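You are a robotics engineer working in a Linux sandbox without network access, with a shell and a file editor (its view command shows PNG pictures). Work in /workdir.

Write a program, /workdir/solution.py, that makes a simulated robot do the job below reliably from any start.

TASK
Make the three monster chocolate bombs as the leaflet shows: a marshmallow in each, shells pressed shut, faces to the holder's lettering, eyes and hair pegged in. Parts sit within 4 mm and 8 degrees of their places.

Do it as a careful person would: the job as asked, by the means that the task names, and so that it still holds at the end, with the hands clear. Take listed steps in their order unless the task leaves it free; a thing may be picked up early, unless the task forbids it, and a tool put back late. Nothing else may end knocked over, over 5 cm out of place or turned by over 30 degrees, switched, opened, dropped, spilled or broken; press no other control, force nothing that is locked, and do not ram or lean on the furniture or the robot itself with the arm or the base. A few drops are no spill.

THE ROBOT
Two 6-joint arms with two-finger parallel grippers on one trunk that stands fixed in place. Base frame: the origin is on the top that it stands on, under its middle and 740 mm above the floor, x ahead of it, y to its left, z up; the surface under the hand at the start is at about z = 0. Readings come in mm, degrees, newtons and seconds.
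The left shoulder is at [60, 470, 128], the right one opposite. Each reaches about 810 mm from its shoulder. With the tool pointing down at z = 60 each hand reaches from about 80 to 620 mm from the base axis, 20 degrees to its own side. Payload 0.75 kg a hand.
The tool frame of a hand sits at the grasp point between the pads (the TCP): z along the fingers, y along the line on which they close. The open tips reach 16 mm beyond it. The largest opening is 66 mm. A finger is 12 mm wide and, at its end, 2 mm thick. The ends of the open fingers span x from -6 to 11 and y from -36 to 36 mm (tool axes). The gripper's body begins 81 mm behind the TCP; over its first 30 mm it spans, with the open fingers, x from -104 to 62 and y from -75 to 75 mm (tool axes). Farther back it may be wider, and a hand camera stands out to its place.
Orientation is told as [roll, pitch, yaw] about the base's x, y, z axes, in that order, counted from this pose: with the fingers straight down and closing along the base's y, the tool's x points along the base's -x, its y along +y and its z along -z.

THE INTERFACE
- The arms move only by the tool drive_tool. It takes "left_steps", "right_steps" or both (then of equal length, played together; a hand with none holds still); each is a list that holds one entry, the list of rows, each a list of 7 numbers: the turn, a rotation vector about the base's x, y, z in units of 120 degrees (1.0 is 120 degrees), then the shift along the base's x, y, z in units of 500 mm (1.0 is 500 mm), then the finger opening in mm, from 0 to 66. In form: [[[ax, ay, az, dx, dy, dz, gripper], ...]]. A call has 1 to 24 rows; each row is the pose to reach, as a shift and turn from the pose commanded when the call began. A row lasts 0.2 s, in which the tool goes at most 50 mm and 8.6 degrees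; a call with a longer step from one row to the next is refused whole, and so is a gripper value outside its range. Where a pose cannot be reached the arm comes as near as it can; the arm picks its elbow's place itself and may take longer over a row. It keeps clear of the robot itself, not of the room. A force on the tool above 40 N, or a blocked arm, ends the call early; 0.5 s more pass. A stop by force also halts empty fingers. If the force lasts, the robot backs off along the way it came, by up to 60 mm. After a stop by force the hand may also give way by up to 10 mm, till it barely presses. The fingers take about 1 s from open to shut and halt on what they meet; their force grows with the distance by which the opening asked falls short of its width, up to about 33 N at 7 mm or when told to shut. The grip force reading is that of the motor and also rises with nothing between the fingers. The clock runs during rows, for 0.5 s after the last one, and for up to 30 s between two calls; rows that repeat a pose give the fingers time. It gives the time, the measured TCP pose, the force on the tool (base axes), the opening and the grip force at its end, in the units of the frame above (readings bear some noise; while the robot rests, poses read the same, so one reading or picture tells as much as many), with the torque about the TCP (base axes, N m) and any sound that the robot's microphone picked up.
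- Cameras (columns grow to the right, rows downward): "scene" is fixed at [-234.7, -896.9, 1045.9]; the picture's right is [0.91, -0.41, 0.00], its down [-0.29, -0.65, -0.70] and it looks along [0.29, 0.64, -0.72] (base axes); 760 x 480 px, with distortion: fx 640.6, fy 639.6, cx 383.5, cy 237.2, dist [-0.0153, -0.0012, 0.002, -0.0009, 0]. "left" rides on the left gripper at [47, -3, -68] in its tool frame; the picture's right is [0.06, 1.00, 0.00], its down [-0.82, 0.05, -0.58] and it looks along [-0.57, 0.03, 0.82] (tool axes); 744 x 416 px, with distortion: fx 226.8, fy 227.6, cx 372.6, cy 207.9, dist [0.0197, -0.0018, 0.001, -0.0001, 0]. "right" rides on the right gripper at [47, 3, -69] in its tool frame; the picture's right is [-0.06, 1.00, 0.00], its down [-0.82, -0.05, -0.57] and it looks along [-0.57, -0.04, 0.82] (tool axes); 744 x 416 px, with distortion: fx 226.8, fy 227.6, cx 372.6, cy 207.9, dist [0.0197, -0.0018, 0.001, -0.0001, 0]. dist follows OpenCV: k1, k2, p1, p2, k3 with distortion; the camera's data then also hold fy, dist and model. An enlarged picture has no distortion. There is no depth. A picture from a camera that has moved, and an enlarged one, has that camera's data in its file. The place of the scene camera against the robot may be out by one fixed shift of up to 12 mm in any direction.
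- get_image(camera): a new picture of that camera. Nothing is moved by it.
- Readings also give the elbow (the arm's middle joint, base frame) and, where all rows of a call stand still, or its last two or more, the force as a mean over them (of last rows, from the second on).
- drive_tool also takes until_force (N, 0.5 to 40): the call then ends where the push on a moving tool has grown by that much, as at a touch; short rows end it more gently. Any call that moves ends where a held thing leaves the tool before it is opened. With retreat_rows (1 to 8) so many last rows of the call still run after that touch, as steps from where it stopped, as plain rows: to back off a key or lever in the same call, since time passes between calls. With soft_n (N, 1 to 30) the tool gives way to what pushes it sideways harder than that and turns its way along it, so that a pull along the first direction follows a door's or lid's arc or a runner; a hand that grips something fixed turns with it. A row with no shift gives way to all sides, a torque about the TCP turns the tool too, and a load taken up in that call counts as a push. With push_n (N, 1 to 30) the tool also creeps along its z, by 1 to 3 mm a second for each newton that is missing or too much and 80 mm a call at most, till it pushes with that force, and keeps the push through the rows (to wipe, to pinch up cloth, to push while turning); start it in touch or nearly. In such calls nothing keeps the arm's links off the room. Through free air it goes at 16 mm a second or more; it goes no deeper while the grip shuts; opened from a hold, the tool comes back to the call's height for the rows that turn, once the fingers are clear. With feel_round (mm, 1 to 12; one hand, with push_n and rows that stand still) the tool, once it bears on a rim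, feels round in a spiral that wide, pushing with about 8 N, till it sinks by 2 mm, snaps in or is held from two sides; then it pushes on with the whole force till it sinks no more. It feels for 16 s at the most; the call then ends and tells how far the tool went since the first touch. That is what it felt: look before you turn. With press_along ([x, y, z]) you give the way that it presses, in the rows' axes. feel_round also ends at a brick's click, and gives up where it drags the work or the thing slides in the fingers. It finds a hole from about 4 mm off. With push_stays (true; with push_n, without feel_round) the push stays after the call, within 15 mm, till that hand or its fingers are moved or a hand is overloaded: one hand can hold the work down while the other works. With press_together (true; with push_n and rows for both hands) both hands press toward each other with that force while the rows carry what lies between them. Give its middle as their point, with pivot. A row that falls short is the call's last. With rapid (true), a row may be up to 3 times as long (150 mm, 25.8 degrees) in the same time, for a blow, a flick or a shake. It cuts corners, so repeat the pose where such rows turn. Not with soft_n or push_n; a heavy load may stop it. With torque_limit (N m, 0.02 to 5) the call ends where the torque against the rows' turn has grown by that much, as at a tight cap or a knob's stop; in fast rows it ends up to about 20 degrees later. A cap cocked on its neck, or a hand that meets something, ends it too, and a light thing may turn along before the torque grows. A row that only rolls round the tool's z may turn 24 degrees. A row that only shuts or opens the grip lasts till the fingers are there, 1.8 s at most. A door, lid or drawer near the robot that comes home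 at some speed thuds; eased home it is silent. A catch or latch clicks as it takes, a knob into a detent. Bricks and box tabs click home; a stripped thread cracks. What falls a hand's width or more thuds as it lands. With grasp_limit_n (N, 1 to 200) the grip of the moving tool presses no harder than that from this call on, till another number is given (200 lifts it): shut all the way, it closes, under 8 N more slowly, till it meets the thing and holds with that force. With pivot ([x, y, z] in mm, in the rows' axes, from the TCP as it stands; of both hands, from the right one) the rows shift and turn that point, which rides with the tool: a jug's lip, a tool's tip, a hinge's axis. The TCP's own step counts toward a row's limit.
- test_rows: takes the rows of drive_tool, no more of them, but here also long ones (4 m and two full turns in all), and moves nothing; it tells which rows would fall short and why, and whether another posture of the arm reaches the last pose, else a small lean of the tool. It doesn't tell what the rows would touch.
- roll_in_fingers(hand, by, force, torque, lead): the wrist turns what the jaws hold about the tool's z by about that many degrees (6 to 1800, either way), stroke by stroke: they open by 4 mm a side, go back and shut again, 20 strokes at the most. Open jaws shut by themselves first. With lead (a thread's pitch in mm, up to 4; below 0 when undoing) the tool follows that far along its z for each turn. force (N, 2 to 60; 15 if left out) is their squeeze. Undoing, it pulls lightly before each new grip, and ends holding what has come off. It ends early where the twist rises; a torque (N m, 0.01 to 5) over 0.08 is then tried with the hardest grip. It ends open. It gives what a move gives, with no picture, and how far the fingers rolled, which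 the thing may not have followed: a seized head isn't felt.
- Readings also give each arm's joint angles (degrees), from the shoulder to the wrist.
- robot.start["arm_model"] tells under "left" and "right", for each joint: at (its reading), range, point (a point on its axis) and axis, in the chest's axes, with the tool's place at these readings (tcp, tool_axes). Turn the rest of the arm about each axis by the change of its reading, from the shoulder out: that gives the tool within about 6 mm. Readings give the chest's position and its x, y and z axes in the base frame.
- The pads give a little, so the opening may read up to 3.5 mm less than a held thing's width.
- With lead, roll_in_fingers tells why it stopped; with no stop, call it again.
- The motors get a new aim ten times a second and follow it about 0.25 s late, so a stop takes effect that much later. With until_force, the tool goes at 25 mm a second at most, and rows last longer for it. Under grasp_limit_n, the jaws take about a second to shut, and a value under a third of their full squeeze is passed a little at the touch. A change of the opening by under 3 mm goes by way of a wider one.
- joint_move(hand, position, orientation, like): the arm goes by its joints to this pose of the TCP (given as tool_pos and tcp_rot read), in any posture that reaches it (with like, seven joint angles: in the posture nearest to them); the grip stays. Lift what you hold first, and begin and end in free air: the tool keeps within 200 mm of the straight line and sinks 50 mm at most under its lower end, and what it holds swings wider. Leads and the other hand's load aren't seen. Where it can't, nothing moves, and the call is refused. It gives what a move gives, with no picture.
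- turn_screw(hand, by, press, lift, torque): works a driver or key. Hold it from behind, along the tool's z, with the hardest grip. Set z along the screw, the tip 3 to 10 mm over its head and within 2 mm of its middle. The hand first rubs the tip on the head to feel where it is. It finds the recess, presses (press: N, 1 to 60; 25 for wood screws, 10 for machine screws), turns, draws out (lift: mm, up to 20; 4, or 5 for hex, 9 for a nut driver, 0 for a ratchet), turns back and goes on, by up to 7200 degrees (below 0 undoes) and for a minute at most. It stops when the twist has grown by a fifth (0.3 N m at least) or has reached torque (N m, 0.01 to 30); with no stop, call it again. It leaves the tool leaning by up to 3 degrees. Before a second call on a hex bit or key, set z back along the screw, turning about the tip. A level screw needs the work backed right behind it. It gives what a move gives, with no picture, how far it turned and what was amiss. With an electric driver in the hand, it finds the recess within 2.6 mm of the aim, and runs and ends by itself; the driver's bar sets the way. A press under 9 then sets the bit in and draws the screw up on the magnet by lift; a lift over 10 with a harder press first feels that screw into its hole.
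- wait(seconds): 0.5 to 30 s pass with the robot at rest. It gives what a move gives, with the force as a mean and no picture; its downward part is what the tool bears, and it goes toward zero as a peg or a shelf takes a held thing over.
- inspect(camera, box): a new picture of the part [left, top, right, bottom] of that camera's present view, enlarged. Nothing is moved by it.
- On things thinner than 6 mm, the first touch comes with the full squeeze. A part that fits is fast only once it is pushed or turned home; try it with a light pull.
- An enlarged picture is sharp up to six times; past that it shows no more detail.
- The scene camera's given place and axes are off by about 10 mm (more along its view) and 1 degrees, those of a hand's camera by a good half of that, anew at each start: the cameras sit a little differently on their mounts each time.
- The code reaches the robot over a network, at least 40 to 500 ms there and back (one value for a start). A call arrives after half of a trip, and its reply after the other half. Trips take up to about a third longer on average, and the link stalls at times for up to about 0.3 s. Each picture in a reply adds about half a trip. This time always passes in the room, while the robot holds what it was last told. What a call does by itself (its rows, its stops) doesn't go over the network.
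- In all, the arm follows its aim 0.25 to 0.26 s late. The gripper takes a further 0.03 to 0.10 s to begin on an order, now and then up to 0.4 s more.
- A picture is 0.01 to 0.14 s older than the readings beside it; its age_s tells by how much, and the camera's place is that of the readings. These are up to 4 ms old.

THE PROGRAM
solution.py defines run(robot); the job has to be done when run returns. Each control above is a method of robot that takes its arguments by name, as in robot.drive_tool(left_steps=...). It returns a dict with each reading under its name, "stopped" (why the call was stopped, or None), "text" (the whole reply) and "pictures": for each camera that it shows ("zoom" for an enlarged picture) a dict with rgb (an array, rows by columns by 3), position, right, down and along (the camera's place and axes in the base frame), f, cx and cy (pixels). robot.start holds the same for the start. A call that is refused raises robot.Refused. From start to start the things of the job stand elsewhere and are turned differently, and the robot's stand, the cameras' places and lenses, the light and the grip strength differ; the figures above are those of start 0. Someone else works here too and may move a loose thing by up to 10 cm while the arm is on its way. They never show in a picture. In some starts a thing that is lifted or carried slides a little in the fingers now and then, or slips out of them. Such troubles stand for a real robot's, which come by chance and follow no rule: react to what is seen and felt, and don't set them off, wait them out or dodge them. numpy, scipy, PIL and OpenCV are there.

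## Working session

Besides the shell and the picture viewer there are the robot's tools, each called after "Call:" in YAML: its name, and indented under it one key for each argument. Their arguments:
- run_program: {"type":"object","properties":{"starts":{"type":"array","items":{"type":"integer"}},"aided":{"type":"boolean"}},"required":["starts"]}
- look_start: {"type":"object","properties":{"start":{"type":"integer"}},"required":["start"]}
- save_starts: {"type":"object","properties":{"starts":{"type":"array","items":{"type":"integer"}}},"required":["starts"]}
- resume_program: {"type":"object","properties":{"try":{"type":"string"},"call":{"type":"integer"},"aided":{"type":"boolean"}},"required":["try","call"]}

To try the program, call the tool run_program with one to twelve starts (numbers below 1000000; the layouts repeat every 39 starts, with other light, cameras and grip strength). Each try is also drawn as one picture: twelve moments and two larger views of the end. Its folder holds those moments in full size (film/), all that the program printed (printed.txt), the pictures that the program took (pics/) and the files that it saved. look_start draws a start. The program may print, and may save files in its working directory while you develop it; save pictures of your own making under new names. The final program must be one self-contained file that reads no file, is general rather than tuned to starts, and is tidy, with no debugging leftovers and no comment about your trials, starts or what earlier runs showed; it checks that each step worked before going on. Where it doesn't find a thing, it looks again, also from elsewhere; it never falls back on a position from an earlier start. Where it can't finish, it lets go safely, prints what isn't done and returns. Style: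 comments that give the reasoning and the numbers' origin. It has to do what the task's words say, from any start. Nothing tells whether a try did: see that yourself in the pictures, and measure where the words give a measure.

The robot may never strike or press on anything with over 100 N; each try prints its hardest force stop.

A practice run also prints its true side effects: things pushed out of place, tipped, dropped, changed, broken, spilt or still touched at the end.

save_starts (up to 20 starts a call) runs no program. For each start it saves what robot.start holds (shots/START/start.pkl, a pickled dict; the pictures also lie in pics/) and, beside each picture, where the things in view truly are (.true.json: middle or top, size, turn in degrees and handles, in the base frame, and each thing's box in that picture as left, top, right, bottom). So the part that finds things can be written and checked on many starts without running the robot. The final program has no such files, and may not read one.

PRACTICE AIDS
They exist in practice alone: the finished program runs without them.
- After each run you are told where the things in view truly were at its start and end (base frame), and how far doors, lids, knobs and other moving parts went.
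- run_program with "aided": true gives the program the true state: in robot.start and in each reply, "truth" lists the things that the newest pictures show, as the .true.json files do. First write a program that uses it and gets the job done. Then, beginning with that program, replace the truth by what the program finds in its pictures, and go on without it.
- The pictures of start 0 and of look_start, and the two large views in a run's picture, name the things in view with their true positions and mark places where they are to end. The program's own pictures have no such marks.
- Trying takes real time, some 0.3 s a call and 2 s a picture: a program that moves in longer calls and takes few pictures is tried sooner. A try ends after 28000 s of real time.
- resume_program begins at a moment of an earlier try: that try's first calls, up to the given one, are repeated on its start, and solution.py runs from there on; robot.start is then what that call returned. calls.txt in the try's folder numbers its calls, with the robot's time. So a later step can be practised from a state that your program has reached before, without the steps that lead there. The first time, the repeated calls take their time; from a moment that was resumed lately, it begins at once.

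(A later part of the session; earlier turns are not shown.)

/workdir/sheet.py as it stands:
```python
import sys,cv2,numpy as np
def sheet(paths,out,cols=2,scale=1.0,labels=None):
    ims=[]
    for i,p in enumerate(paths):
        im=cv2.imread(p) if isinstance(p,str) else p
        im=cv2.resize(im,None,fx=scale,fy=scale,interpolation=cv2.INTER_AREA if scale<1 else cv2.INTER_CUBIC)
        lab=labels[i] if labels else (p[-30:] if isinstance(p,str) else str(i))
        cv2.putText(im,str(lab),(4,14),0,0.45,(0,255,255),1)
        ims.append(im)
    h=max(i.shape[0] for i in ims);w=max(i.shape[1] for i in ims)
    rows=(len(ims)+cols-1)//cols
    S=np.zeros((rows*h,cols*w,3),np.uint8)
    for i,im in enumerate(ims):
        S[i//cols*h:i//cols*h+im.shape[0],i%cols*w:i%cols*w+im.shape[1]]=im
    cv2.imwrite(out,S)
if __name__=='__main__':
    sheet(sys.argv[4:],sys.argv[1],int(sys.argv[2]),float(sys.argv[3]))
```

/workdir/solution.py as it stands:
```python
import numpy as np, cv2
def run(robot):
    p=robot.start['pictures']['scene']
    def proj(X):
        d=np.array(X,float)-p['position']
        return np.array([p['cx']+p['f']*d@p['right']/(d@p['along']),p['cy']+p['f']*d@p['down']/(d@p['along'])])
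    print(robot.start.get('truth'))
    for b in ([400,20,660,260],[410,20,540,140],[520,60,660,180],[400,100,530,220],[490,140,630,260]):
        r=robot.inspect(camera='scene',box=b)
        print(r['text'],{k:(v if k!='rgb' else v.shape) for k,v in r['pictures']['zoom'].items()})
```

Call:
run_program:
  starts: [9]
  aided: true

```text
start 9: the program ran to its end; ended at 1 s after 5 calls; force stops 0; side effects: none; picture: runs/004_start9/film.png
truly, at the start (base frame, mm): case holder middle [272.0, 20.0, 26.0], turned 95.0 degrees; green bottom shell middle [249.0, 315.0, 24.0], turned -60.0 degrees; large marshmallow middle [360.0, -325.0, 22.0], turned -61.0 degrees; pegged candy eye middle [173.0, -131.0, 21.0], turned 64.0 degrees; pegged candy eye middle [169.0, -70.0, 21.0], turned -70.0 degrees; hair tuft middle [343.0, -150.0, 24.0], turned 5.0 degrees; orange bottom shell middle [387.0, 137.0, 24.0], turned -91.0 degrees; large marshmallow middle [437.0, -316.0, 22.0], turned 72.0 degrees; pegged candy eye middle [199.0, -371.0, 21.0], turned -89.0 degrees; pegged candy eye middle [113.0, 102.0, 9.0], turned 47.0 degrees; hair tuft middle [120.0, -5.0, 12.0], turned 8.0 degrees; purple bottom shell middle [106.0, 255.0, 12.0], turned -2.0 degrees; large marshmallow middle [448.0, -108.0, 22.0], turned -168.0 degrees; pegged candy eye middle [369.0, 45.0, 21.0], turned -159.0 degrees; pegged candy eye middle [176.0, -229.0, 21.0], turned 54.0 degrees; hair tuft middle [380.0, -90.0, 24.0], turned -97.0 degrees
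truly, at the end (base frame, mm): case holder middle [272.0, 20.0, 26.0], turned 95.0 degrees; green bottom shell middle [249.0, 315.0, 24.0], turned -60.0 degrees; large marshmallow middle [360.0, -325.0, 22.0], turned -61.0 degrees; pegged candy eye middle [173.0, -131.0, 21.0], turned 64.0 degrees; pegged candy eye middle [169.0, -70.0, 21.0], turned -70.0 degrees; hair tuft middle [343.0, -150.0, 24.0], turned 5.0 degrees; orange bottom shell middle [387.0, 137.0, 24.0], turned -91.0 degrees; large marshmallow middle [437.0, -316.0, 22.0], turned 72.0 degrees; pegged candy eye middle [199.0, -371.0, 21.0], turned -89.0 degrees; pegged candy eye middle [113.0, 102.0, 9.0], turned 47.0 degrees; hair tuft middle [120.0, -5.0, 12.0], turned 8.0 degrees; purple bottom shell middle [106.0, 255.0, 12.0], turned -2.0 degrees; large marshmallow middle [448.0, -108.0, 22.0], turned -168.0 degrees; pegged candy eye middle [369.0, 45.0, 21.0], turned -159.0 degrees; pegged candy eye middle [176.0, -229.0, 21.0], turned 54.0 degrees; hair tuft middle [380.0, -90.0, 24.0], turned -97.0 degrees
, {'name': 'pegged candy eye', 'centre': [113.0, 102.0, 9.0], 'size': [15.0, 15.0, 18.0], 'yaw': 47.0, 'tilt': 0, 'foot_top_z': [0.0, 18.0]}, {'name': 'hair tuft', 'centre': [120.0, -5.0, 12.0], 'size': [15.0, 15.0, 23.0], 'yaw': 8.0, 'tilt': 0, 'foot_top_z': [0.0, 23.0]}, {'name': 'purple bottom shell', 'centre': [106.0, 255.0, 12.0], 'size': [55.0, 55.0, 23.0], 'yaw': -2.0, 'tilt': 0, 'foot_top_z': [0.0, 23.0]}, {'name': 'large marshmallow', 'centre': [448.0, -108.0, 22.0], 'size': [22.0, 22.0, 20.0], 'yaw': -168.0, 'tilt': 0, 'foot_top_z': [12.0, 32.0]}, {'name': 'pegged candy eye', 'centre': [369.0, 45.0, 21.0], 'size': [15.0, 15.0, 18.0], 'yaw': -159.0, 'tilt': 0, 'foot_top_z': [12.0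, 30.0]}, {'name': 'pegged candy eye', 'centre': [176.0, -229.0, 21.0], 'size': [15.0, 15.0, 18.0], 'yaw': 54.0, 'tilt': 0, 'foot_top_z': [12.0, 30.0]}, {'name': 'hair tuft', 'centre': [380.0, -90.0, 24.0], 'size': [15.0, 15.0, 23.0], 'yaw': -97.0, 'tilt': 0, 'foot_top_z': [12.0, 35.0]}]
1.98 times; it has an f, cx and cy of its own {'position': array([-316.8, -470.1,  831.1]), 'right': array([ 0.6775, -0.7356,  0.    ]), 'down': array([-0.5171, -0.4762, -0.7112]), 'along': array([ 0.5231,  0.4818, -0.703 ]), 'f': 1245.0, 'cx': 88.2, 'cy': 433.8, 'age_s': 0.056, 'rgb': (479, 760, 3)}
3.95 times; it has an f, cx and cy of its own {'position': array([-316.8, -470.1,  831.1]), 'right': array([ 0.6775, -0.7356,  0.    ]), 'down': array([-0.5171, -0.4762, -0.7112]), 'along': array([ 0.5231,  0.4818, -0.703 ]), 'f': 2486.6, 'cx': 17.0, 'cy': 863.6, 'age_s': 0.034, 'rgb': (479, 760, 3)}
3.94 times; it has an f, cx and cy of its own {'position': array([-316.8, -470.1,  831.1]), 'right': array([ 0.6775, -0.7356,  0.    ]), 'down': array([-0.5171, -0.4762, -0.7112]), 'along': array([ 0.5231,  0.4818, -0.703 ]), 'f': 2483.3, 'cx': -438.5, 'cy': 705.2, 'age_s': 0.044, 'rgb': (479, 760, 3)}
3.97 times; it has an f, cx and cy of its own {'position': array([-316.8, -470.1,  831.1]), 'right': array([ 0.6775, -0.7356,  0.    ]), 'down': array([-0.5171, -0.4762, -0.7112]), 'along': array([ 0.5231,  0.4818, -0.703 ]), 'f': 2500.3, 'cx': 55.5, 'cy': 547.2, 'age_s': 0.054, 'rgb': (479, 760, 3)}
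3.97 times; it has an f, cx and cy of its own {'position': array([-316.8, -470.1,  831.1]), 'right': array([ 0.6775, -0.7356,  0.    ]), 'down': array([-0.5171, -0.4762, -0.7112]), 'along': array([ 0.5231,  0.4818, -0.703 ]), 'f': 2498.5, 'cx': -322.5, 'cy': 388.4, 'age_s': 0.055, 'rgb': (479, 760, 3)}
```

```bash
cd /workdir; ls -R runs/004_start9; cat runs/004_start9/calls.txt; python3 sheet.py v/s1.png 2 1.2 runs/004_start9/pics/00[2-5]_zoom.png
```

```text
runs/004_start9:
calls.txt
film
film.png
pics
printed.txt
solution.py

runs/004_start9/film:
00_0s.png
01_0s.png
02_0s.png
03_0s.png
04_0s.png
05_0s.png
06_1s.png
07_1s.png
08_1s.png
09_1s.png
10_1s.png
11_1s.png

runs/004_start9/pics:
000_left.json
000_left.png
000_right.json
000_right.png
000_scene.json
000_scene.png
001_zoom.json
001_zoom.png
002_zoom.json
002_zoom.png
003_zoom.json
003_zoom.png
004_zoom.json
004_zoom.png
005_zoom.json
005_zoom.png
1 0.1 s inspect
2 0.2 s inspect
3 0.3 s inspect
4 0.4 s inspect
5 0.5 s inspect
```

View /workdir/v/s1.png

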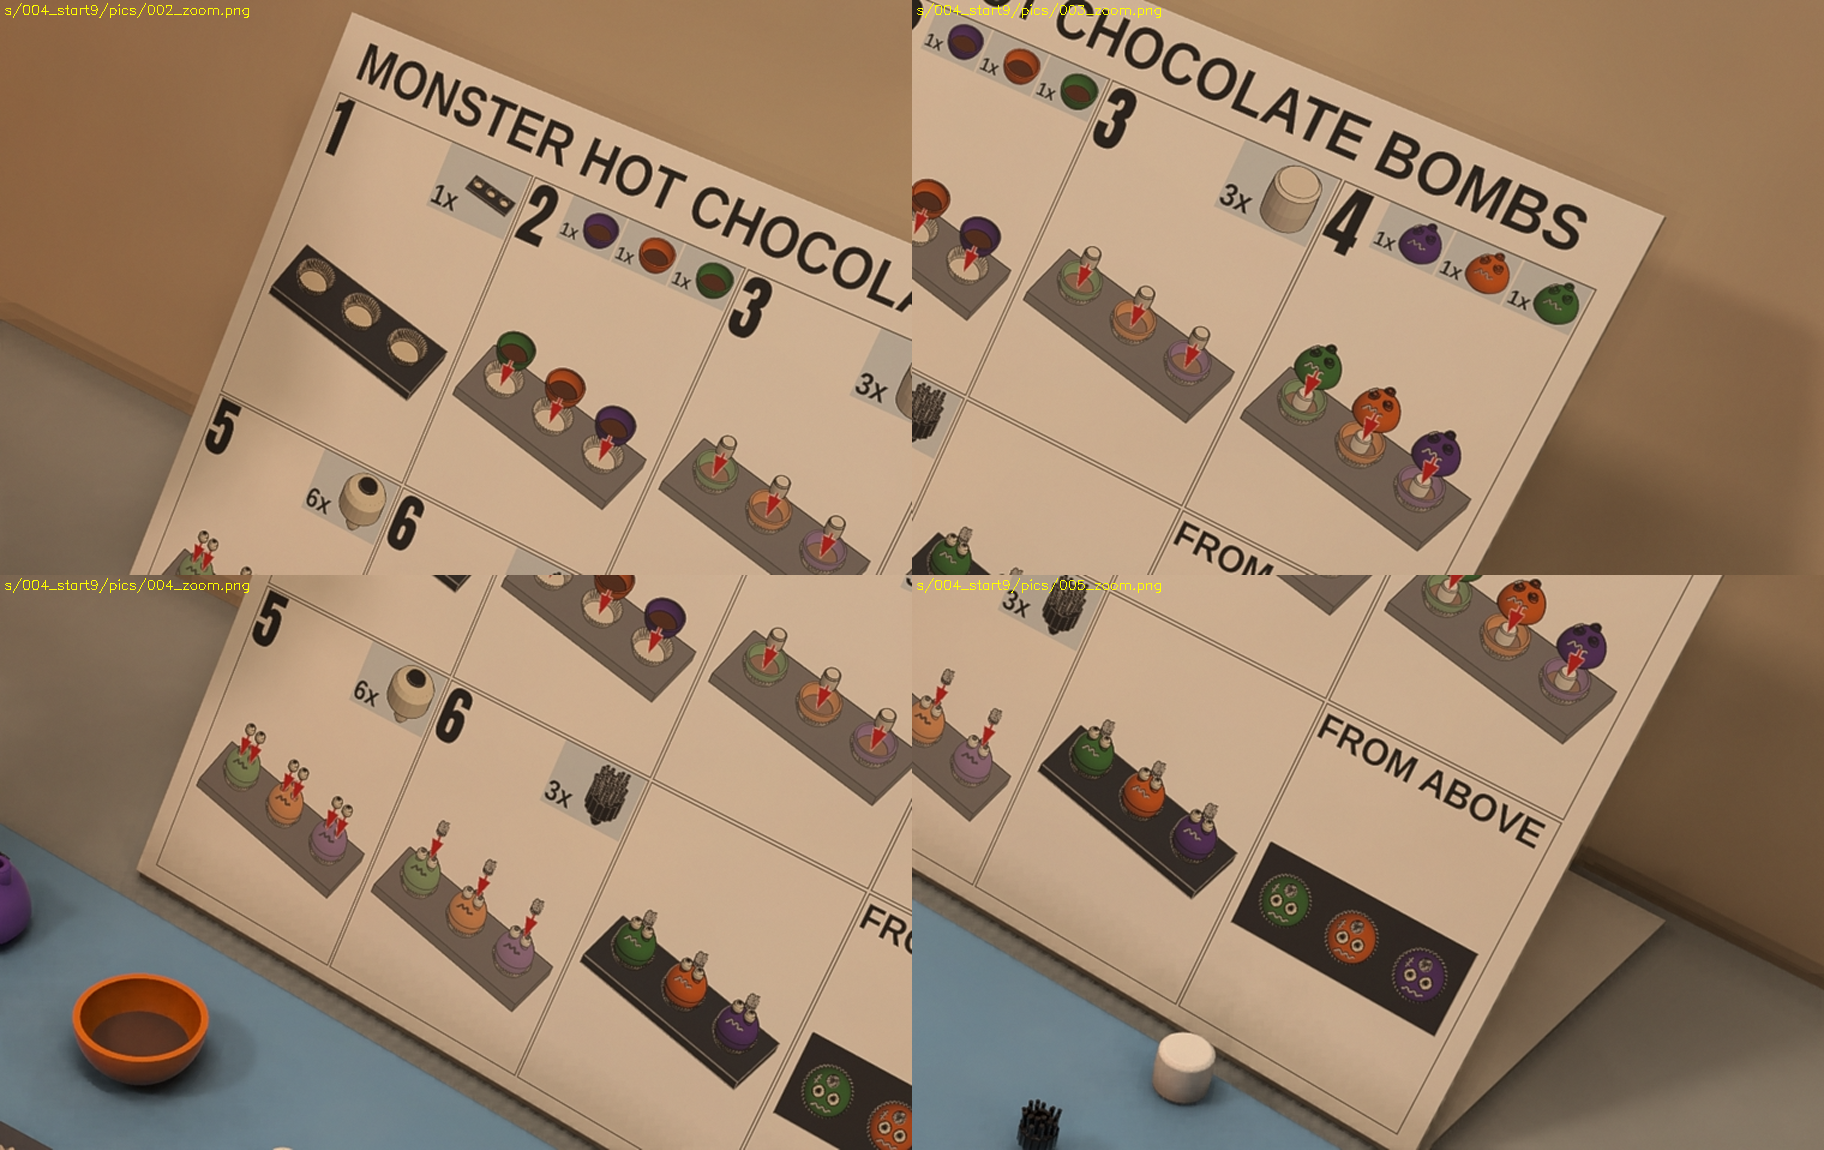

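View /workdir/runs/004_start9/film.png

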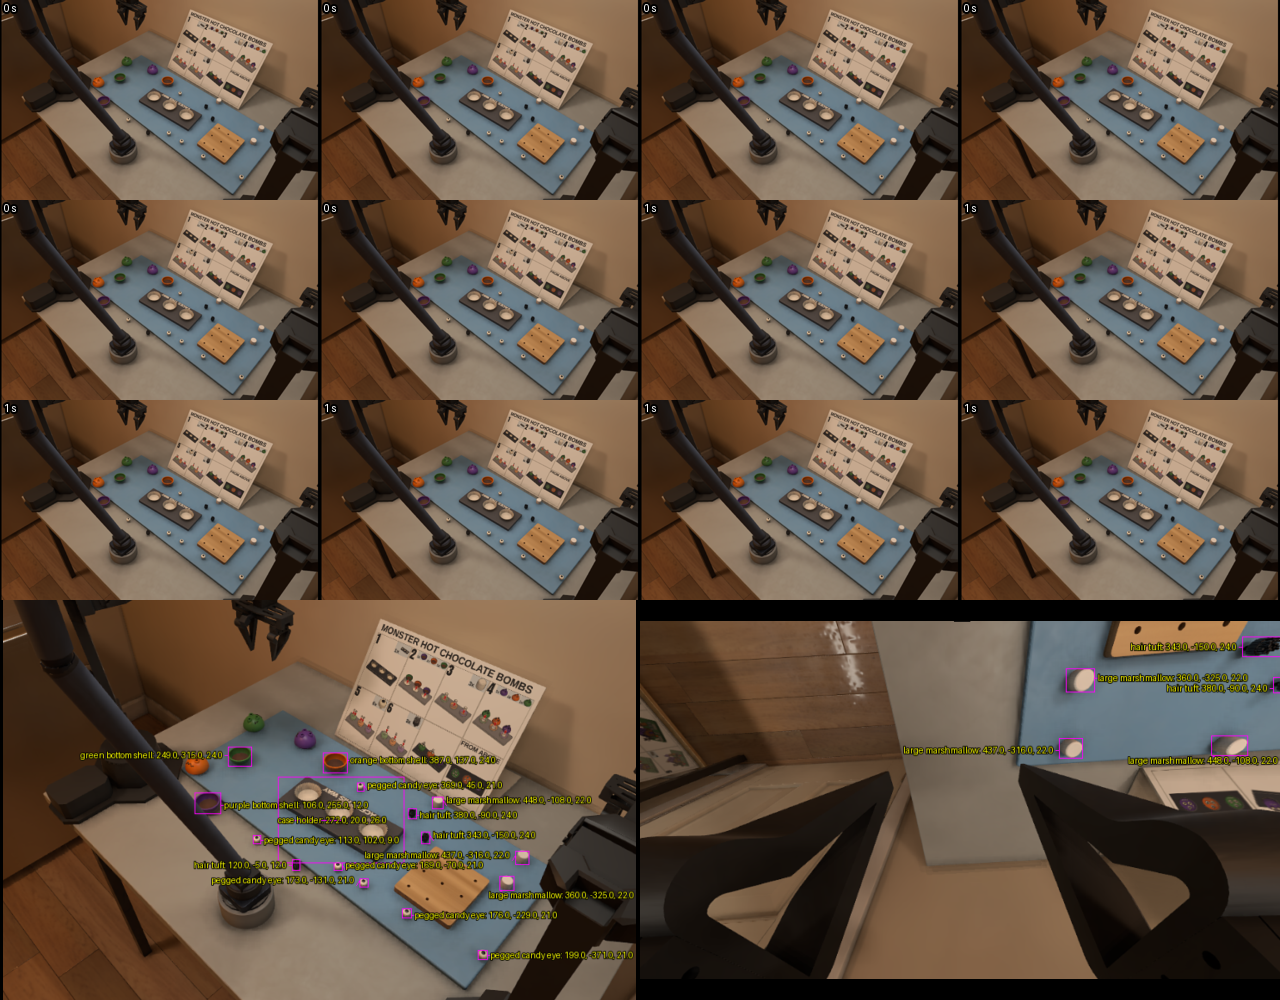

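```bash
cd /workdir; cat > lib0.py <<'E'
import numpy as np, cv2, time, pickle, os
from scipy.spatial.transform import Rotation as Rot
R0=np.diag([-1.,1,-1])
def rpy(r): return Rot.from_euler('xyz',r,degrees=True).as_matrix()@R0
class A:
    def __init__(s,robot):
        s.r=robot; s.last=robot.start; s.g={'left':66,'right':66}; s.log=[]
    def pose(s,h): return np.array(s.last[h+'_tool_pos'],float),rpy(s.last[h+'_tcp_rot'])
    def call(s,name,**k):
        t=time.time(); r=getattr(s.r,name)(**k); 
        if 'left_tool_pos' in r: s.last=r
        s.dt=time.time()-t
        s.log.append((name,k,{a:b for a,b in r.items() if a!='pictures'},{c:{a:b for a,b in p.items() if a!='rgb'} for c,p in r.get('pictures',{}).items()}))
        return r
    def rel(s,h,d=(0,0,0),rv=(0,0,0),g=None,step=35,hold=0,**k):
        d=np.array(d,float);rv=np.array(rv,float)
        if g is not None: s.g[h]=g
        n=int(max(1,np.ceil(np.linalg.norm(d)/step),np.ceil(np.linalg.norm(rv)/8)))
        rows=[[*(rv*i/n/120),*(d*i/n/500),s.g[h]] for i in range(1,n+1)]
        rows+= [rows[-1]]*hold
        rows=[[float(x) for x in r] for r in rows]
        return s.call('drive_tool',**{h+'_steps':[rows]},**k)
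    def go(s,h,p,R=None,**k):
        p0,Rc=s.pose(h)
        rv=np.zeros(3) if R is None else Rot.from_matrix(R@Rc.T).as_rotvec(degrees=True)
        r=s.rel(h,np.array(p)-p0,rv,**k)
        print('go',h,p,'->',r[h+'_tool_pos'],r[h+'_tcp_rot'],r[h+'_contact_force'],r['stopped'],round(s.dt,2),list(r['pictures']))
        return r
    def zoom(s,h,b): return s.call('inspect',camera=h,box=[int(x) for x in b])
    def save(s): pickle.dump(s.log,open('log.pkl','wb'))
E
cat > body.py <<'E'
def run(robot):
    a=A(robot)
    print(os.getcwd(), [m for m in dir(robot) if m[0]!='_'])
    r=a.go('left',[300,150,200],rpy([0,0,0]))
    print(r['text']); print(r.keys())
    r=a.go('left',[300,150,200],rpy([0,0,0]))
    r=a.go('left',[300,150,200],rpy([0,0,0]))
    t=time.time(); r=a.call('get_image',camera='left'); print(r['text'],r.keys(),time.time()-t)
    r=a.zoom('left',[200,50,500,250]);print(r['text'],r.keys(),a.dt)
    r=a.call('wait',seconds=1);print(r['text'],a.dt)
    a.go('left',[380,250,90],rpy([0,0,0]))
    a.go('left',[380,250,90],rpy([0,0,0]))
    a.call('get_image',camera='left')
    a.zoom('left',[250,60,500,200])
    for g in (30,15,0):
        a.rel('left',g=g,hold=3); print(a.last['left_finger_gap'],a.last['left_gripper_force'],a.dt)
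        a.zoom('left',[290,130,460,230])
    for ax in range(3):
        for st in [1]*6+[-1]*8+[3,3,-3,-3]:
            d=np.zeros(3);d[ax]=st
            r=a.rel('left',d)
            print(ax,st,r['left_tool_pos'],r['left_tcp_rot'],r['left_contact_force'],r['left_joint angles'],round(a.dt,2))
    a.save()
E
cat lib0.py body.py > solution.py
```

```text
(no output)
```

Call:
run_program:
  starts: [9]

```text
start 9: the program ran to its end; ended at 56 s after 70 calls; force stops 0; side effects: none; picture: runs/005_start9/film.png
truly, at the start (base frame, mm): case holder middle [272.0, 20.0, 26.0], turned 95.0 degrees; green bottom shell middle [249.0, 315.0, 24.0], turned -60.0 degrees; large marshmallow middle [360.0, -325.0, 22.0], turned -61.0 degrees; pegged candy eye middle [173.0, -131.0, 21.0], turned 64.0 degrees; pegged candy eye middle [169.0, -70.0, 21.0], turned -70.0 degrees; hair tuft middle [343.0, -150.0, 24.0], turned 5.0 degrees; orange bottom shell middle [387.0, 137.0, 24.0], turned -91.0 degrees; large marshmallow middle [437.0, -316.0, 22.0], turned 72.0 degrees; pegged candy eye middle [199.0, -371.0, 21.0], turned -89.0 degrees; pegged candy eye middle [113.0, 102.0, 9.0], turned 47.0 degrees; hair tuft middle [120.0, -5.0, 12.0], turned 8.0 degrees; purple bottom shell middle [106.0, 255.0, 12.0], turned -2.0 degrees; large marshmallow middle [448.0, -108.0, 22.0], turned -168.0 degrees; pegged candy eye middle [369.0, 45.0, 21.0], turned -159.0 degrees; pegged candy eye middle [176.0, -229.0, 21.0], turned 54.0 degrees; hair tuft middle [380.0, -90.0, 24.0], turned -97.0 degrees
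truly, at the end (base frame, mm): case holder middle [272.0, 20.0, 26.0], turned 95.0 degrees; green bottom shell middle [249.0, 315.0, 24.0], turned -60.0 degrees; large marshmallow middle [360.0, -325.0, 22.0], turned -61.0 degrees; pegged candy eye middle [173.0, -131.0, 21.0], turned 64.0 degrees; pegged candy eye middle [169.0, -70.0, 21.0], turned -70.0 degrees; hair tuft middle [343.0, -150.0, 24.0], turned 5.0 degrees; orange bottom shell middle [387.0, 137.0, 24.0], turned -91.0 degrees; large marshmallow middle [437.0, -316.0, 22.0], turned 72.0 degrees; pegged candy eye middle [199.0, -371.0, 21.0], turned -89.0 degrees; pegged candy eye middle [113.0, 102.0, 9.0], turned 47.0 degrees; hair tuft middle [120.0, -5.0, 12.0], turned 8.0 degrees; purple bottom shell middle [106.0, 255.0, 12.0], turned -2.0 degrees; large marshmallow middle [448.0, -108.0, 22.0], turned -168.0 degrees; pegged candy eye middle [369.0, 45.0, 21.0], turned -159.0 degrees; pegged candy eye middle [176.0, -229.0, 21.0], turned 54.0 degrees; hair tuft middle [380.0, -90.0, 24.0], turned -97.0 degrees
3.2, 2.5, -1.9] [34.0, 11.1, 0.0, 104.3, 0.5, 66.1, 33.8] 0.51
1 -1 [375.6, 254.2, 82.6] [0.5, 1.5, 0.1] [-1.9, 2.3, -1.1] [34.1, 11.1, 0.0, 104.2, 0.5, 66.1, 33.9] 0.51
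1 3 [375.7, 254.1, 82.7] [0.5, 1.5, 0.1] [-0.4, 0.0, -1.6] [34.1, 11.1, 0.0, 104.2, 0.5, 66.2, 33.9] 0.69
1 3 [376.1, 253.9, 82.8] [0.4, 1.4, 0.1] [2.4, -1.9, 0.8] [34.1, 11.1, 0.0, 104.2, 0.5, 66.0, 33.9] 1.21
1 -3 [375.8, 254.1, 82.8] [0.5, 1.4, 0.1] [-2.2, 1.8, -0.7] [34.1, 11.1, 0.0, 104.2, 0.5, 66.2, 33.9] 0.73
1 -3 [375.7, 253.6, 83.0] [0.5, 1.4, 0.1] [-2.5, 2.3, -1.0] [34.2, 11.1, 0.0, 104.2, 0.5, 66.2, 34.0] 0.54
2 1 [375.7, 253.4, 83.4] [0.5, 1.4, 0.0] [-2.8, 2.3, -1.6] [34.2, 11.1, 0.0, 104.1, 0.5, 66.3, 34.0] 0.54
2 1 [375.7, 253.3, 84.3] [0.5, 1.5, 0.0] [-1.6, 1.6, -1.0] [34.3, 11.1, 0.0, 103.9, 0.5, 66.6, 34.0] 0.56
2 1 [375.5, 253.3, 85.0] [0.5, 1.6, 0.0] [-2.7, 2.1, -0.8] [34.3, 11.1, 0.0, 103.8, 0.5, 66.7, 34.0] 0.47
2 1 [375.5, 253.2, 85.1] [0.6, 1.6, 0.0] [0.1, 1.0, -1.0] [34.3, 11.1, 0.0, 103.7, 0.5, 66.8, 34.0] 0.6
2 1 [375.1, 253.4, 85.3] [0.7, 1.7, 0.0] [-0.9, 1.4, -2.2] [34.3, 11.1, 0.0, 103.7, 0.5, 67.0, 34.0] 1.26
2 1 [374.9, 253.3, 86.1] [0.7, 1.8, 0.0] [-1.4, 1.1, -2.3] [34.3, 11.1, 0.0, 103.5, 0.5, 67.3, 34.0] 0.64
2 -1 [375.0, 253.1, 86.3] [0.7, 1.8, 0.0] [-1.2, 0.9, -1.4] [34.3, 11.1, 0.0, 103.5, 0.5, 67.3, 34.0] 0.54
2 -1 [375.5, 252.8, 86.5] [0.6, 1.6, 0.0] [-1.4, 0.9, -0.7] [34.3, 11.1, 0.0, 103.5, 0.5, 67.1, 34.0] 0.52
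2 -1 [376.7, 252.0, 86.8] [0.4, 1.3, 0.0] [0.1, 0.2, -0.8] [34.3, 11.1, 0.0, 103.5, 0.5, 66.8, 34.0] 0.51
2 -1 [377.1, 251.6, 86.6] [0.3, 1.2, 0.0] [-0.6, 0.9, 0.6] [34.3, 11.1, 0.0, 103.5, 0.5, 66.6, 34.0] 0.64
2 -1 [377.5, 251.3, 86.6] [0.2, 1.1, 0.0] [-1.4, 1.7, 0.4] [34.3, 11.1, 0.0, 103.5, 0.5, 66.5, 34.0] 0.72
2 -1 [378.3, 250.9, 86.5] [0.1, 0.9, 0.0] [-1.3, 0.9, 1.8] [34.3, 11.1, 0.0, 103.5, 0.5, 66.3, 34.0] 1.35
2 -1 [378.8, 250.6, 86.4] [0.0, 0.7, 0.0] [0.8, -0.5, 1.2] [34.3, 11.1, 0.0, 103.5, 0.5, 66.1, 34.1] 0.63
2 -1 [378.9, 250.5, 85.5] [0.0, 0.7, 0.0] [-0.4, 0.3, 2.1] [34.3, 11.2, 0.0, 103.5, 0.5, 65.9, 34.1] 0.63
2 3 [378.5, 250.7, 85.4] [0.0, 0.8, 0.0] [0.0, 0.1, 0.4] [34.3, 11.2, 0.0, 103.5, 0.5, 66.0, 34.1] 0.6
2 3 [376.7, 252.0, 85.7] [0.4, 1.4, 0.0] [-0.2, 0.4, -0.9] [34.3, 11.2, 0.0, 103.5, 0.5, 66.7, 34.1] 0.68
2 -3 [377.4, 251.4, 85.7] [0.3, 1.2, 0.0] [0.1, 1.2, -0.5] [34.3, 11.2, 0.0, 103.5, 0.5, 66.4, 34.1] 0.76
2 -3 [378.4, 250.5, 85.4] [0.1, 0.9, 0.0] [0.5, -0.7, 1.2] [34.3, 11.2, 0.0, 103.5, 0.5, 66.1, 34.1] 0.63
```

```bash
cd /workdir; d=$(ls -d runs/*|tail -1); ls $d $d/pics; cat $d/printed.txt
```

```text
runs/005_start9:
calls.txt
film
film.png
log.pkl
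pics
printed.txt
solution.py

runs/005_start9/pics:
000_left.json
000_left.png
000_right.json
000_right.png
000_scene.json
000_scene.png
004_left.json
004_left.png
005_zoom.json
005_zoom.png
010_left.json
010_left.png
011_zoom.json
011_zoom.png
013_zoom.json
013_zoom.png
016_zoom.json
016_zoom.png
018_zoom.json
018_zoom.png
/workdir/runs/005_start9 ['Refused', 'start']
go left [300, 150, 200] -> [297.3, 152.5, 198.2] [0.7, 0.0, -0.1] [-3.3, 4.5, -2.6] None 1.5 []
clock: 2.2
left_tool_pos: [297.3, 152.5, 198.2]
left_tcp_rot: [0.7, 0.0, -0.1]
left_contact_force: [-3.3, 4.5, -2.6]
left_ft_torque: [0.0, -0.01, -0.04]
left_finger_gap: 65.8
left_gripper_force: 0.0
left_joint angles: [53.4, 7.7, 0.0, 86.0, -0.3, 86.9, 53.3]
left_elbow: [118.7, 391.4, 415.1]
right_tool_pos: [394.9, -468.6, 202.2]
right_tcp_rot: [0.1, 1.1, 0.4]
right_contact_force: [0.1, -0.3, -0.4]
right_ft_torque: [-0.01, 0.03, -0.05]
right_finger_gap: 66.1
right_gripper_force: 0.0
right_joint angles: [0.2, -3.7, 0.0, 99.3, 0.1, 85.5, -0.3]
right_elbow: [97.1, -469.5, 431.3]
left joints allow a turn about the tool's z of: [220.0, -120.0]
chest position: [-0.0, -0.1, 128.1]
chest axes: [[1.0, 0.0, 0.0], [0.0, 1.0, 0.0], [0.0, 0.0, 1.0]]
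dict_keys(['stopped', 'text', 'clock', 'left_tool_pos', 'left_tcp_rot', 'left_contact_force', 'left_ft_torque', 'left_finger_gap', 'left_gripper_force', 'left_joint angles', 'left_elbow', 'right_tool_pos', 'right_tcp_rot', 'right_contact_force', 'right_ft_torque', 'right_finger_gap', 'right_gripper_force', 'right_joint angles', 'right_elbow', "left joints allow a turn about the tool's z of", 'chest position', 'chest axes', 'pictures'])
go left [300, 150, 200] -> [299.3, 148.9, 200.0] [0.1, -0.2, 0.1] [-3.2, 4.0, -3.0] None 0.66 []
go left [300, 150, 200] -> [299.4, 148.8, 200.1] [0.1, -0.2, 0.0] [-1.5, 2.0, -1.2] None 0.59 []
taken dict_keys(['stopped', 'text', 'taken', 'pictures']) 1.3871934413909912
2.10 times; it has an f, cx and cy of its own dict_keys(['stopped', 'text', '2.10 times; it has an f, cx and cy of its own', 'pictures']) 0.9303090572357178
clock: 5.5
left_tool_pos: [299.6, 148.8, 200.2]
left_tcp_rot: [0.0, -0.2, 0.0]
left_contact_force: [-1.7, 1.2, -1.4]
left_mean force: [-1.63, 0.99, -0.72]
left_ft_torque: [0.09, 0.02, 0.03]
left_finger_gap: 65.8
left_gripper_force: 0.1
left_joint angles: [53.3, 8.0, 0.0, 85.1, -0.1, 86.8, 53.3]
left_elbow: [122.1, 389.2, 415.1]
right_tool_pos: [394.9, -468.7, 202.2]
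right_tcp_rot: [0.1, 1.1, 0.4]
right_contact_force: [0.3, 0.5, -0.1]
right_mean force: [0.06, 0.22, -0.37]
right_ft_torque: [-0.03, 0.03, -0.05]
right_finger_gap: 66.1
right_gripper_force: 0.1
right_joint angles: [0.1, -3.7, 0.0, 99.3, 0.1, 85.5, -0.3]
right_elbow: [97.1, -469.5, 431.3]
chest position: [-0.0, -0.1, 128.1]
chest axes: [[1.0, 0.0, 0.0], [0.0, 1.0, 0.0], [0.0, 0.0, 1.0]] 0.853252649307251
go left [380, 250, 90] -> [382.8, 249.4, 95.8] [-0.8, -0.7, 0.1] [-0.3, -1.2, 2.1] None 1.74 []
go left [380, 250, 90] -> [380.5, 249.9, 89.3] [-0.4, 0.4, 0.1] [0.7, -1.6, 2.6] None 0.7 []
29.9 0.1 1.0268702507019043
14.8 0.0 0.7983832359313965
0.1 15.4 0.8725144863128662
0 1 [379.1, 251.9, 86.7] [0.1, 0.8, 0.0] [-2.6, 1.3, 0.3] [34.2, 11.1, 0.0, 103.5, 0.5, 66.2, 33.9] 0.51
0 1 [379.1, 251.7, 85.6] [0.1, 0.9, 0.0] [-3.1, 2.5, 0.6] [34.1, 11.3, 0.0, 103.5, 0.5, 66.2, 33.9] 0.47
0 1 [379.0, 252.0, 84.4] [0.3, 1.1, 0.0] [-4.6, 2.3, -1.1] [34.1, 11.4, 0.0, 103.4, 0.5, 66.3, 33.9] 0.51
0 1 [379.9, 252.1, 84.4] [0.3, 1.1, -0.1] [-3.9, 2.7, -0.9] [34.1, 11.6, 0.0, 103.2, 0.5, 66.3, 33.8] 0.51
0 1 [381.0, 251.7, 85.2] [0.3, 1.1, -0.1] [-4.6, 2.4, -0.6] [34.0, 11.7, 0.0, 102.9, 0.5, 66.5, 33.7] 0.47
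0 1 [382.3, 251.2, 85.2] [0.3, 1.2, -0.1] [-5.6, 2.1, -1.7] [34.0, 12.0, 0.0, 102.5, 0.5, 66.7, 33.7] 1.13
0 -1 [382.4, 251.1, 85.2] [0.3, 1.1, -0.1] [-3.0, 1.3, 0.2] [34.0, 12.0, 0.0, 102.5, 0.5, 66.7, 33.7] 0.49
0 -1 [382.5, 251.1, 85.3] [0.3, 1.1, -0.1] [-1.6, 0.8, 0.4] [34.0, 12.0, 0.0, 102.5, 0.5, 66.7, 33.7] 0.49
0 -1 [383.1, 250.6, 85.2] [0.2, 1.0, -0.1] [1.2, -1.2, 0.8] [34.0, 12.0, 0.0, 102.5, 0.5, 66.4, 33.7] 0.47
0 -1 [382.7, 251.0, 84.5] [0.2, 1.0, -0.1] [2.7, -2.4, 0.7] [34.0, 12.0, 0.0, 102.6, 0.5, 66.3, 33.7] 0.48
0 -1 [382.4, 251.2, 84.3] [0.2, 1.0, -0.1] [2.5, -2.6, 0.0] [34.0, 12.0, 0.0, 102.7, 0.5, 66.3, 33.7] 0.51
0 -1 [381.8, 251.6, 83.4] [0.3, 1.1, -0.1] [5.2, -2.4, 0.5] [34.0, 12.0, 0.0, 102.8, 0.5, 66.3, 33.7] 0.55
0 -1 [381.0, 251.9, 82.5] [0.4, 1.3, 0.0] [5.0, -2.1, -0.3] [34.0, 12.0, 0.0, 103.0, 0.5, 66.3, 33.7] 1.13
0 -1 [379.8, 252.8, 81.7] [0.4, 1.4, 0.0] [4.6, -1.3, 0.1] [34.0, 11.9, 0.0, 103.3, 0.5, 66.2, 33.7] 0.46
0 3 [379.7, 252.9, 81.8] [0.4, 1.4, 0.0] [1.2, -0.5, -1.3] [34.0, 11.9, 0.0, 103.4, 0.5, 66.2, 33.7] 0.46
0 3 [379.6, 252.7, 82.8] [0.4, 1.4, 0.0] [-2.2, 1.2, -0.9] [34.0, 11.9, 0.0, 103.2, 0.5, 66.4, 33.7] 0.47
0 -3 [379.9, 252.5, 83.3] [0.4, 1.4, 0.0] [1.4, -0.9, 0.1] [34.0, 11.9, 0.0, 103.1, 0.5, 66.5, 33.7] 0.52
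0 -3 [379.8, 252.5, 82.9] [0.4, 1.3, 0.0] [4.8, -3.0, 0.1] [34.0, 11.8, 0.0, 103.2, 0.5, 66.3, 33.7] 0.58
1 1 [379.3, 253.0, 81.8] [0.4, 1.4, 0.0] [3.9, -2.9, -0.7] [34.0, 11.8, 0.0, 103.5, 0.5, 66.2, 33.7] 0.61
1 1 [378.7, 253.4, 81.8] [0.4, 1.4, 0.0] [4.8, -2.7, 0.0] [34.0, 11.6, 0.0, 103.6, 0.5, 66.1, 33.7] 1.21
1 1 [377.7, 254.0, 81.8] [0.4, 1.4, 0.0] [4.7, -3.5, -0.8] [34.0, 11.5, 0.0, 103.8, 0.5, 66.1, 33.7] 0.65
1 1 [377.1, 254.3, 81.9] [0.4, 1.4, 0.0] [4.5, -3.9, -1.3] [34.0, 11.4, 0.0, 104.0, 0.5, 66.1, 33.7] 0.57
1 1 [376.7, 254.7, 81.9] [0.5, 1.4, 0.0] [5.0, -3.3, 0.9] [34.0, 11.3, 0.0, 104.1, 0.5, 66.0, 33.7] 0.57
1 1 [376.9, 255.5, 82.0] [0.4, 1.4, 0.0] [3.3, -4.5, 0.2] [33.9, 11.3, 0.0, 104.2, 0.5, 66.0, 33.6] 0.61
1 -1 [376.5, 255.8, 82.0] [0.4, 1.4, 0.0] [3.6, -1.8, -0.3] [33.9, 11.2, 0.0, 104.3, 0.5, 66.0, 33.6] 0.56
1 -1 [376.5, 255.9, 82.0] [0.4, 1.4, 0.0] [2.1, -2.2, -0.7] [33.9, 11.2, 0.0, 104.3, 0.5, 66.0, 33.6] 0.51
1 -1 [376.4, 255.9, 82.0] [0.4, 1.4, 0.0] [1.3, -0.9, -1.3] [33.9, 11.2, 0.0, 104.3, 0.5, 66.0, 33.6] 1.16
1 -1 [376.5, 255.9, 82.1] [0.4, 1.4, 0.0] [1.1, -0.8, -0.7] [33.9, 11.2, 0.0, 104.3, 0.5, 66.0, 33.6] 0.44
1 -1 [376.4, 255.9, 82.2] [0.4, 1.4, 0.0] [-0.1, 0.3, 0.1] [33.9, 11.1, 0.0, 104.3, 0.5, 66.0, 33.6] 0.5
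1 -1 [376.4, 255.9, 82.2] [0.5, 1.5, 0.0] [-1.2, 1.7, -2.2] [33.9, 11.1, 0.0, 104.3, 0.5, 66.1, 33.6] 0.5
1 -1 [375.9, 255.2, 82.5] [0.5, 1.5, 0.1] [-3.2, 2.5, -1.9] [34.0, 11.1, 0.0, 104.3, 0.5, 66.1, 33.8] 0.51
1 -1 [375.6, 254.2, 82.6] [0.5, 1.5, 0.1] [-1.9, 2.3, -1.1] [34.1, 11.1, 0.0, 104.2, 0.5, 66.1, 33.9] 0.51
1 3 [375.7, 254.1, 82.7] [0.5, 1.5, 0.1] [-0.4, 0.0, -1.6] [34.1, 11.1, 0.0, 104.2, 0.5, 66.2, 33.9] 0.69
1 3 [376.1, 253.9, 82.8] [0.4, 1.4, 0.1] [2.4, -1.9, 0.8] [34.1, 11.1, 0.0, 104.2, 0.5, 66.0, 33.9] 1.21
1 -3 [375.8, 254.1, 82.8] [0.5, 1.4, 0.1] [-2.2, 1.8, -0.7] [34.1, 11.1, 0.0, 104.2, 0.5, 66.2, 33.9] 0.73
1 -3 [375.7, 253.6, 83.0] [0.5, 1.4, 0.1] [-2.5, 2.3, -1.0] [34.2, 11.1, 0.0, 104.2, 0.5, 66.2, 34.0] 0.54
2 1 [375.7, 253.4, 83.4] [0.5, 1.4, 0.0] [-2.8, 2.3, -1.6] [34.2, 11.1, 0.0, 104.1, 0.5, 66.3, 34.0] 0.54
2 1 [375.7, 253.3, 84.3] [0.5, 1.5, 0.0] [-1.6, 1.6, -1.0] [34.3, 11.1, 0.0, 103.9, 0.5, 66.6, 34.0] 0.56
2 1 [375.5, 253.3, 85.0] [0.5, 1.6, 0.0] [-2.7, 2.1, -0.8] [34.3, 11.1, 0.0, 103.8, 0.5, 66.7, 34.0] 0.47
2 1 [375.5, 253.2, 85.1] [0.6, 1.6, 0.0] [0.1, 1.0, -1.0] [34.3, 11.1, 0.0, 103.7, 0.5, 66.8, 34.0] 0.6
2 1 [375.1, 253.4, 85.3] [0.7, 1.7, 0.0] [-0.9, 1.4, -2.2] [34.3, 11.1, 0.0, 103.7, 0.5, 67.0, 34.0] 1.26
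2 1 [374.9, 253.3, 86.1] [0.7, 1.8, 0.0] [-1.4, 1.1, -2.3] [34.3, 11.1, 0.0, 103.5, 0.5, 67.3, 34.0] 0.64
2 -1 [375.0, 253.1, 86.3] [0.7, 1.8, 0.0] [-1.2, 0.9, -1.4] [34.3, 11.1, 0.0, 103.5, 0.5, 67.3, 34.0] 0.54
2 -1 [375.5, 252.8, 86.5] [0.6, 1.6, 0.0] [-1.4, 0.9, -0.7] [34.3, 11.1, 0.0, 103.5, 0.5, 67.1, 34.0] 0.52
2 -1 [376.7, 252.0, 86.8] [0.4, 1.3, 0.0] [0.1, 0.2, -0.8] [34.3, 11.1, 0.0, 103.5, 0.5, 66.8, 34.0] 0.51
2 -1 [377.1, 251.6, 86.6] [0.3, 1.2, 0.0] [-0.6, 0.9, 0.6] [34.3, 11.1, 0.0, 103.5, 0.5, 66.6, 34.0] 0.64
2 -1 [377.5, 251.3, 86.6] [0.2, 1.1, 0.0] [-1.4, 1.7, 0.4] [34.3, 11.1, 0.0, 103.5, 0.5, 66.5, 34.0] 0.72
2 -1 [378.3, 250.9, 86.5] [0.1, 0.9, 0.0] [-1.3, 0.9, 1.8] [34.3, 11.1, 0.0, 103.5, 0.5, 66.3, 34.0] 1.35
2 -1 [378.8, 250.6, 86.4] [0.0, 0.7, 0.0] [0.8, -0.5, 1.2] [34.3, 11.1, 0.0, 103.5, 0.5, 66.1, 34.1] 0.63
2 -1 [378.9, 250.5, 85.5] [0.0, 0.7, 0.0] [-0.4, 0.3, 2.1] [34.3, 11.2, 0.0, 103.5, 0.5, 65.9, 34.1] 0.63
2 3 [378.5, 250.7, 85.4] [0.0, 0.8, 0.0] [0.0, 0.1, 0.4] [34.3, 11.2, 0.0, 103.5, 0.5, 66.0, 34.1] 0.6
2 3 [376.7, 252.0, 85.7] [0.4, 1.4, 0.0] [-0.2, 0.4, -0.9] [34.3, 11.2, 0.0, 103.5, 0.5, 66.7, 34.1] 0.68
2 -3 [377.4, 251.4, 85.7] [0.3, 1.2, 0.0] [0.1, 1.2, -0.5] [34.3, 11.2, 0.0, 103.5, 0.5, 66.4, 34.1] 0.76
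2 -3 [378.4, 250.5, 85.4] [0.1, 0.9, 0.0] [0.5, -0.7, 1.2] [34.3, 11.2, 0.0, 103.5, 0.5, 66.1, 34.1] 0.63
```

```bash
cd /workdir; d=$(ls -d runs/*|tail -1); python3 sheet.py v/s1.png 2 1.1 $d/pics/{004_left,005_zoom,010_left,011_zoom,013_zoom,016_zoom,018_zoom}.png; cat $d/pics/011_zoom.json; cat $d/pics/010_left.json
```

```text
{"position": [334.0, 247.0, 157.6], "right": [-0.0616, 0.9981, -0.0067], "down": [0.8202, 0.0545, 0.5695], "along": [0.5688, 0.0296, -0.822], "f": 678.7, "cx": 364.8, "cy": 439.3, "age_s": 0.047}{"position": [334.0, 247.0, 157.6], "right": [-0.0616, 0.9981, -0.0068], "down": [0.8201, 0.0545, 0.5696], "along": [0.5689, 0.0295, -0.8219], "f": 226.8, "cx": 372.6, "cy": 207.9, "fy": 227.6, "dist": [0.0197, -0.0018, 0.001, -0.0001, 0], "model": "radial", "age_s": 0.037}
```

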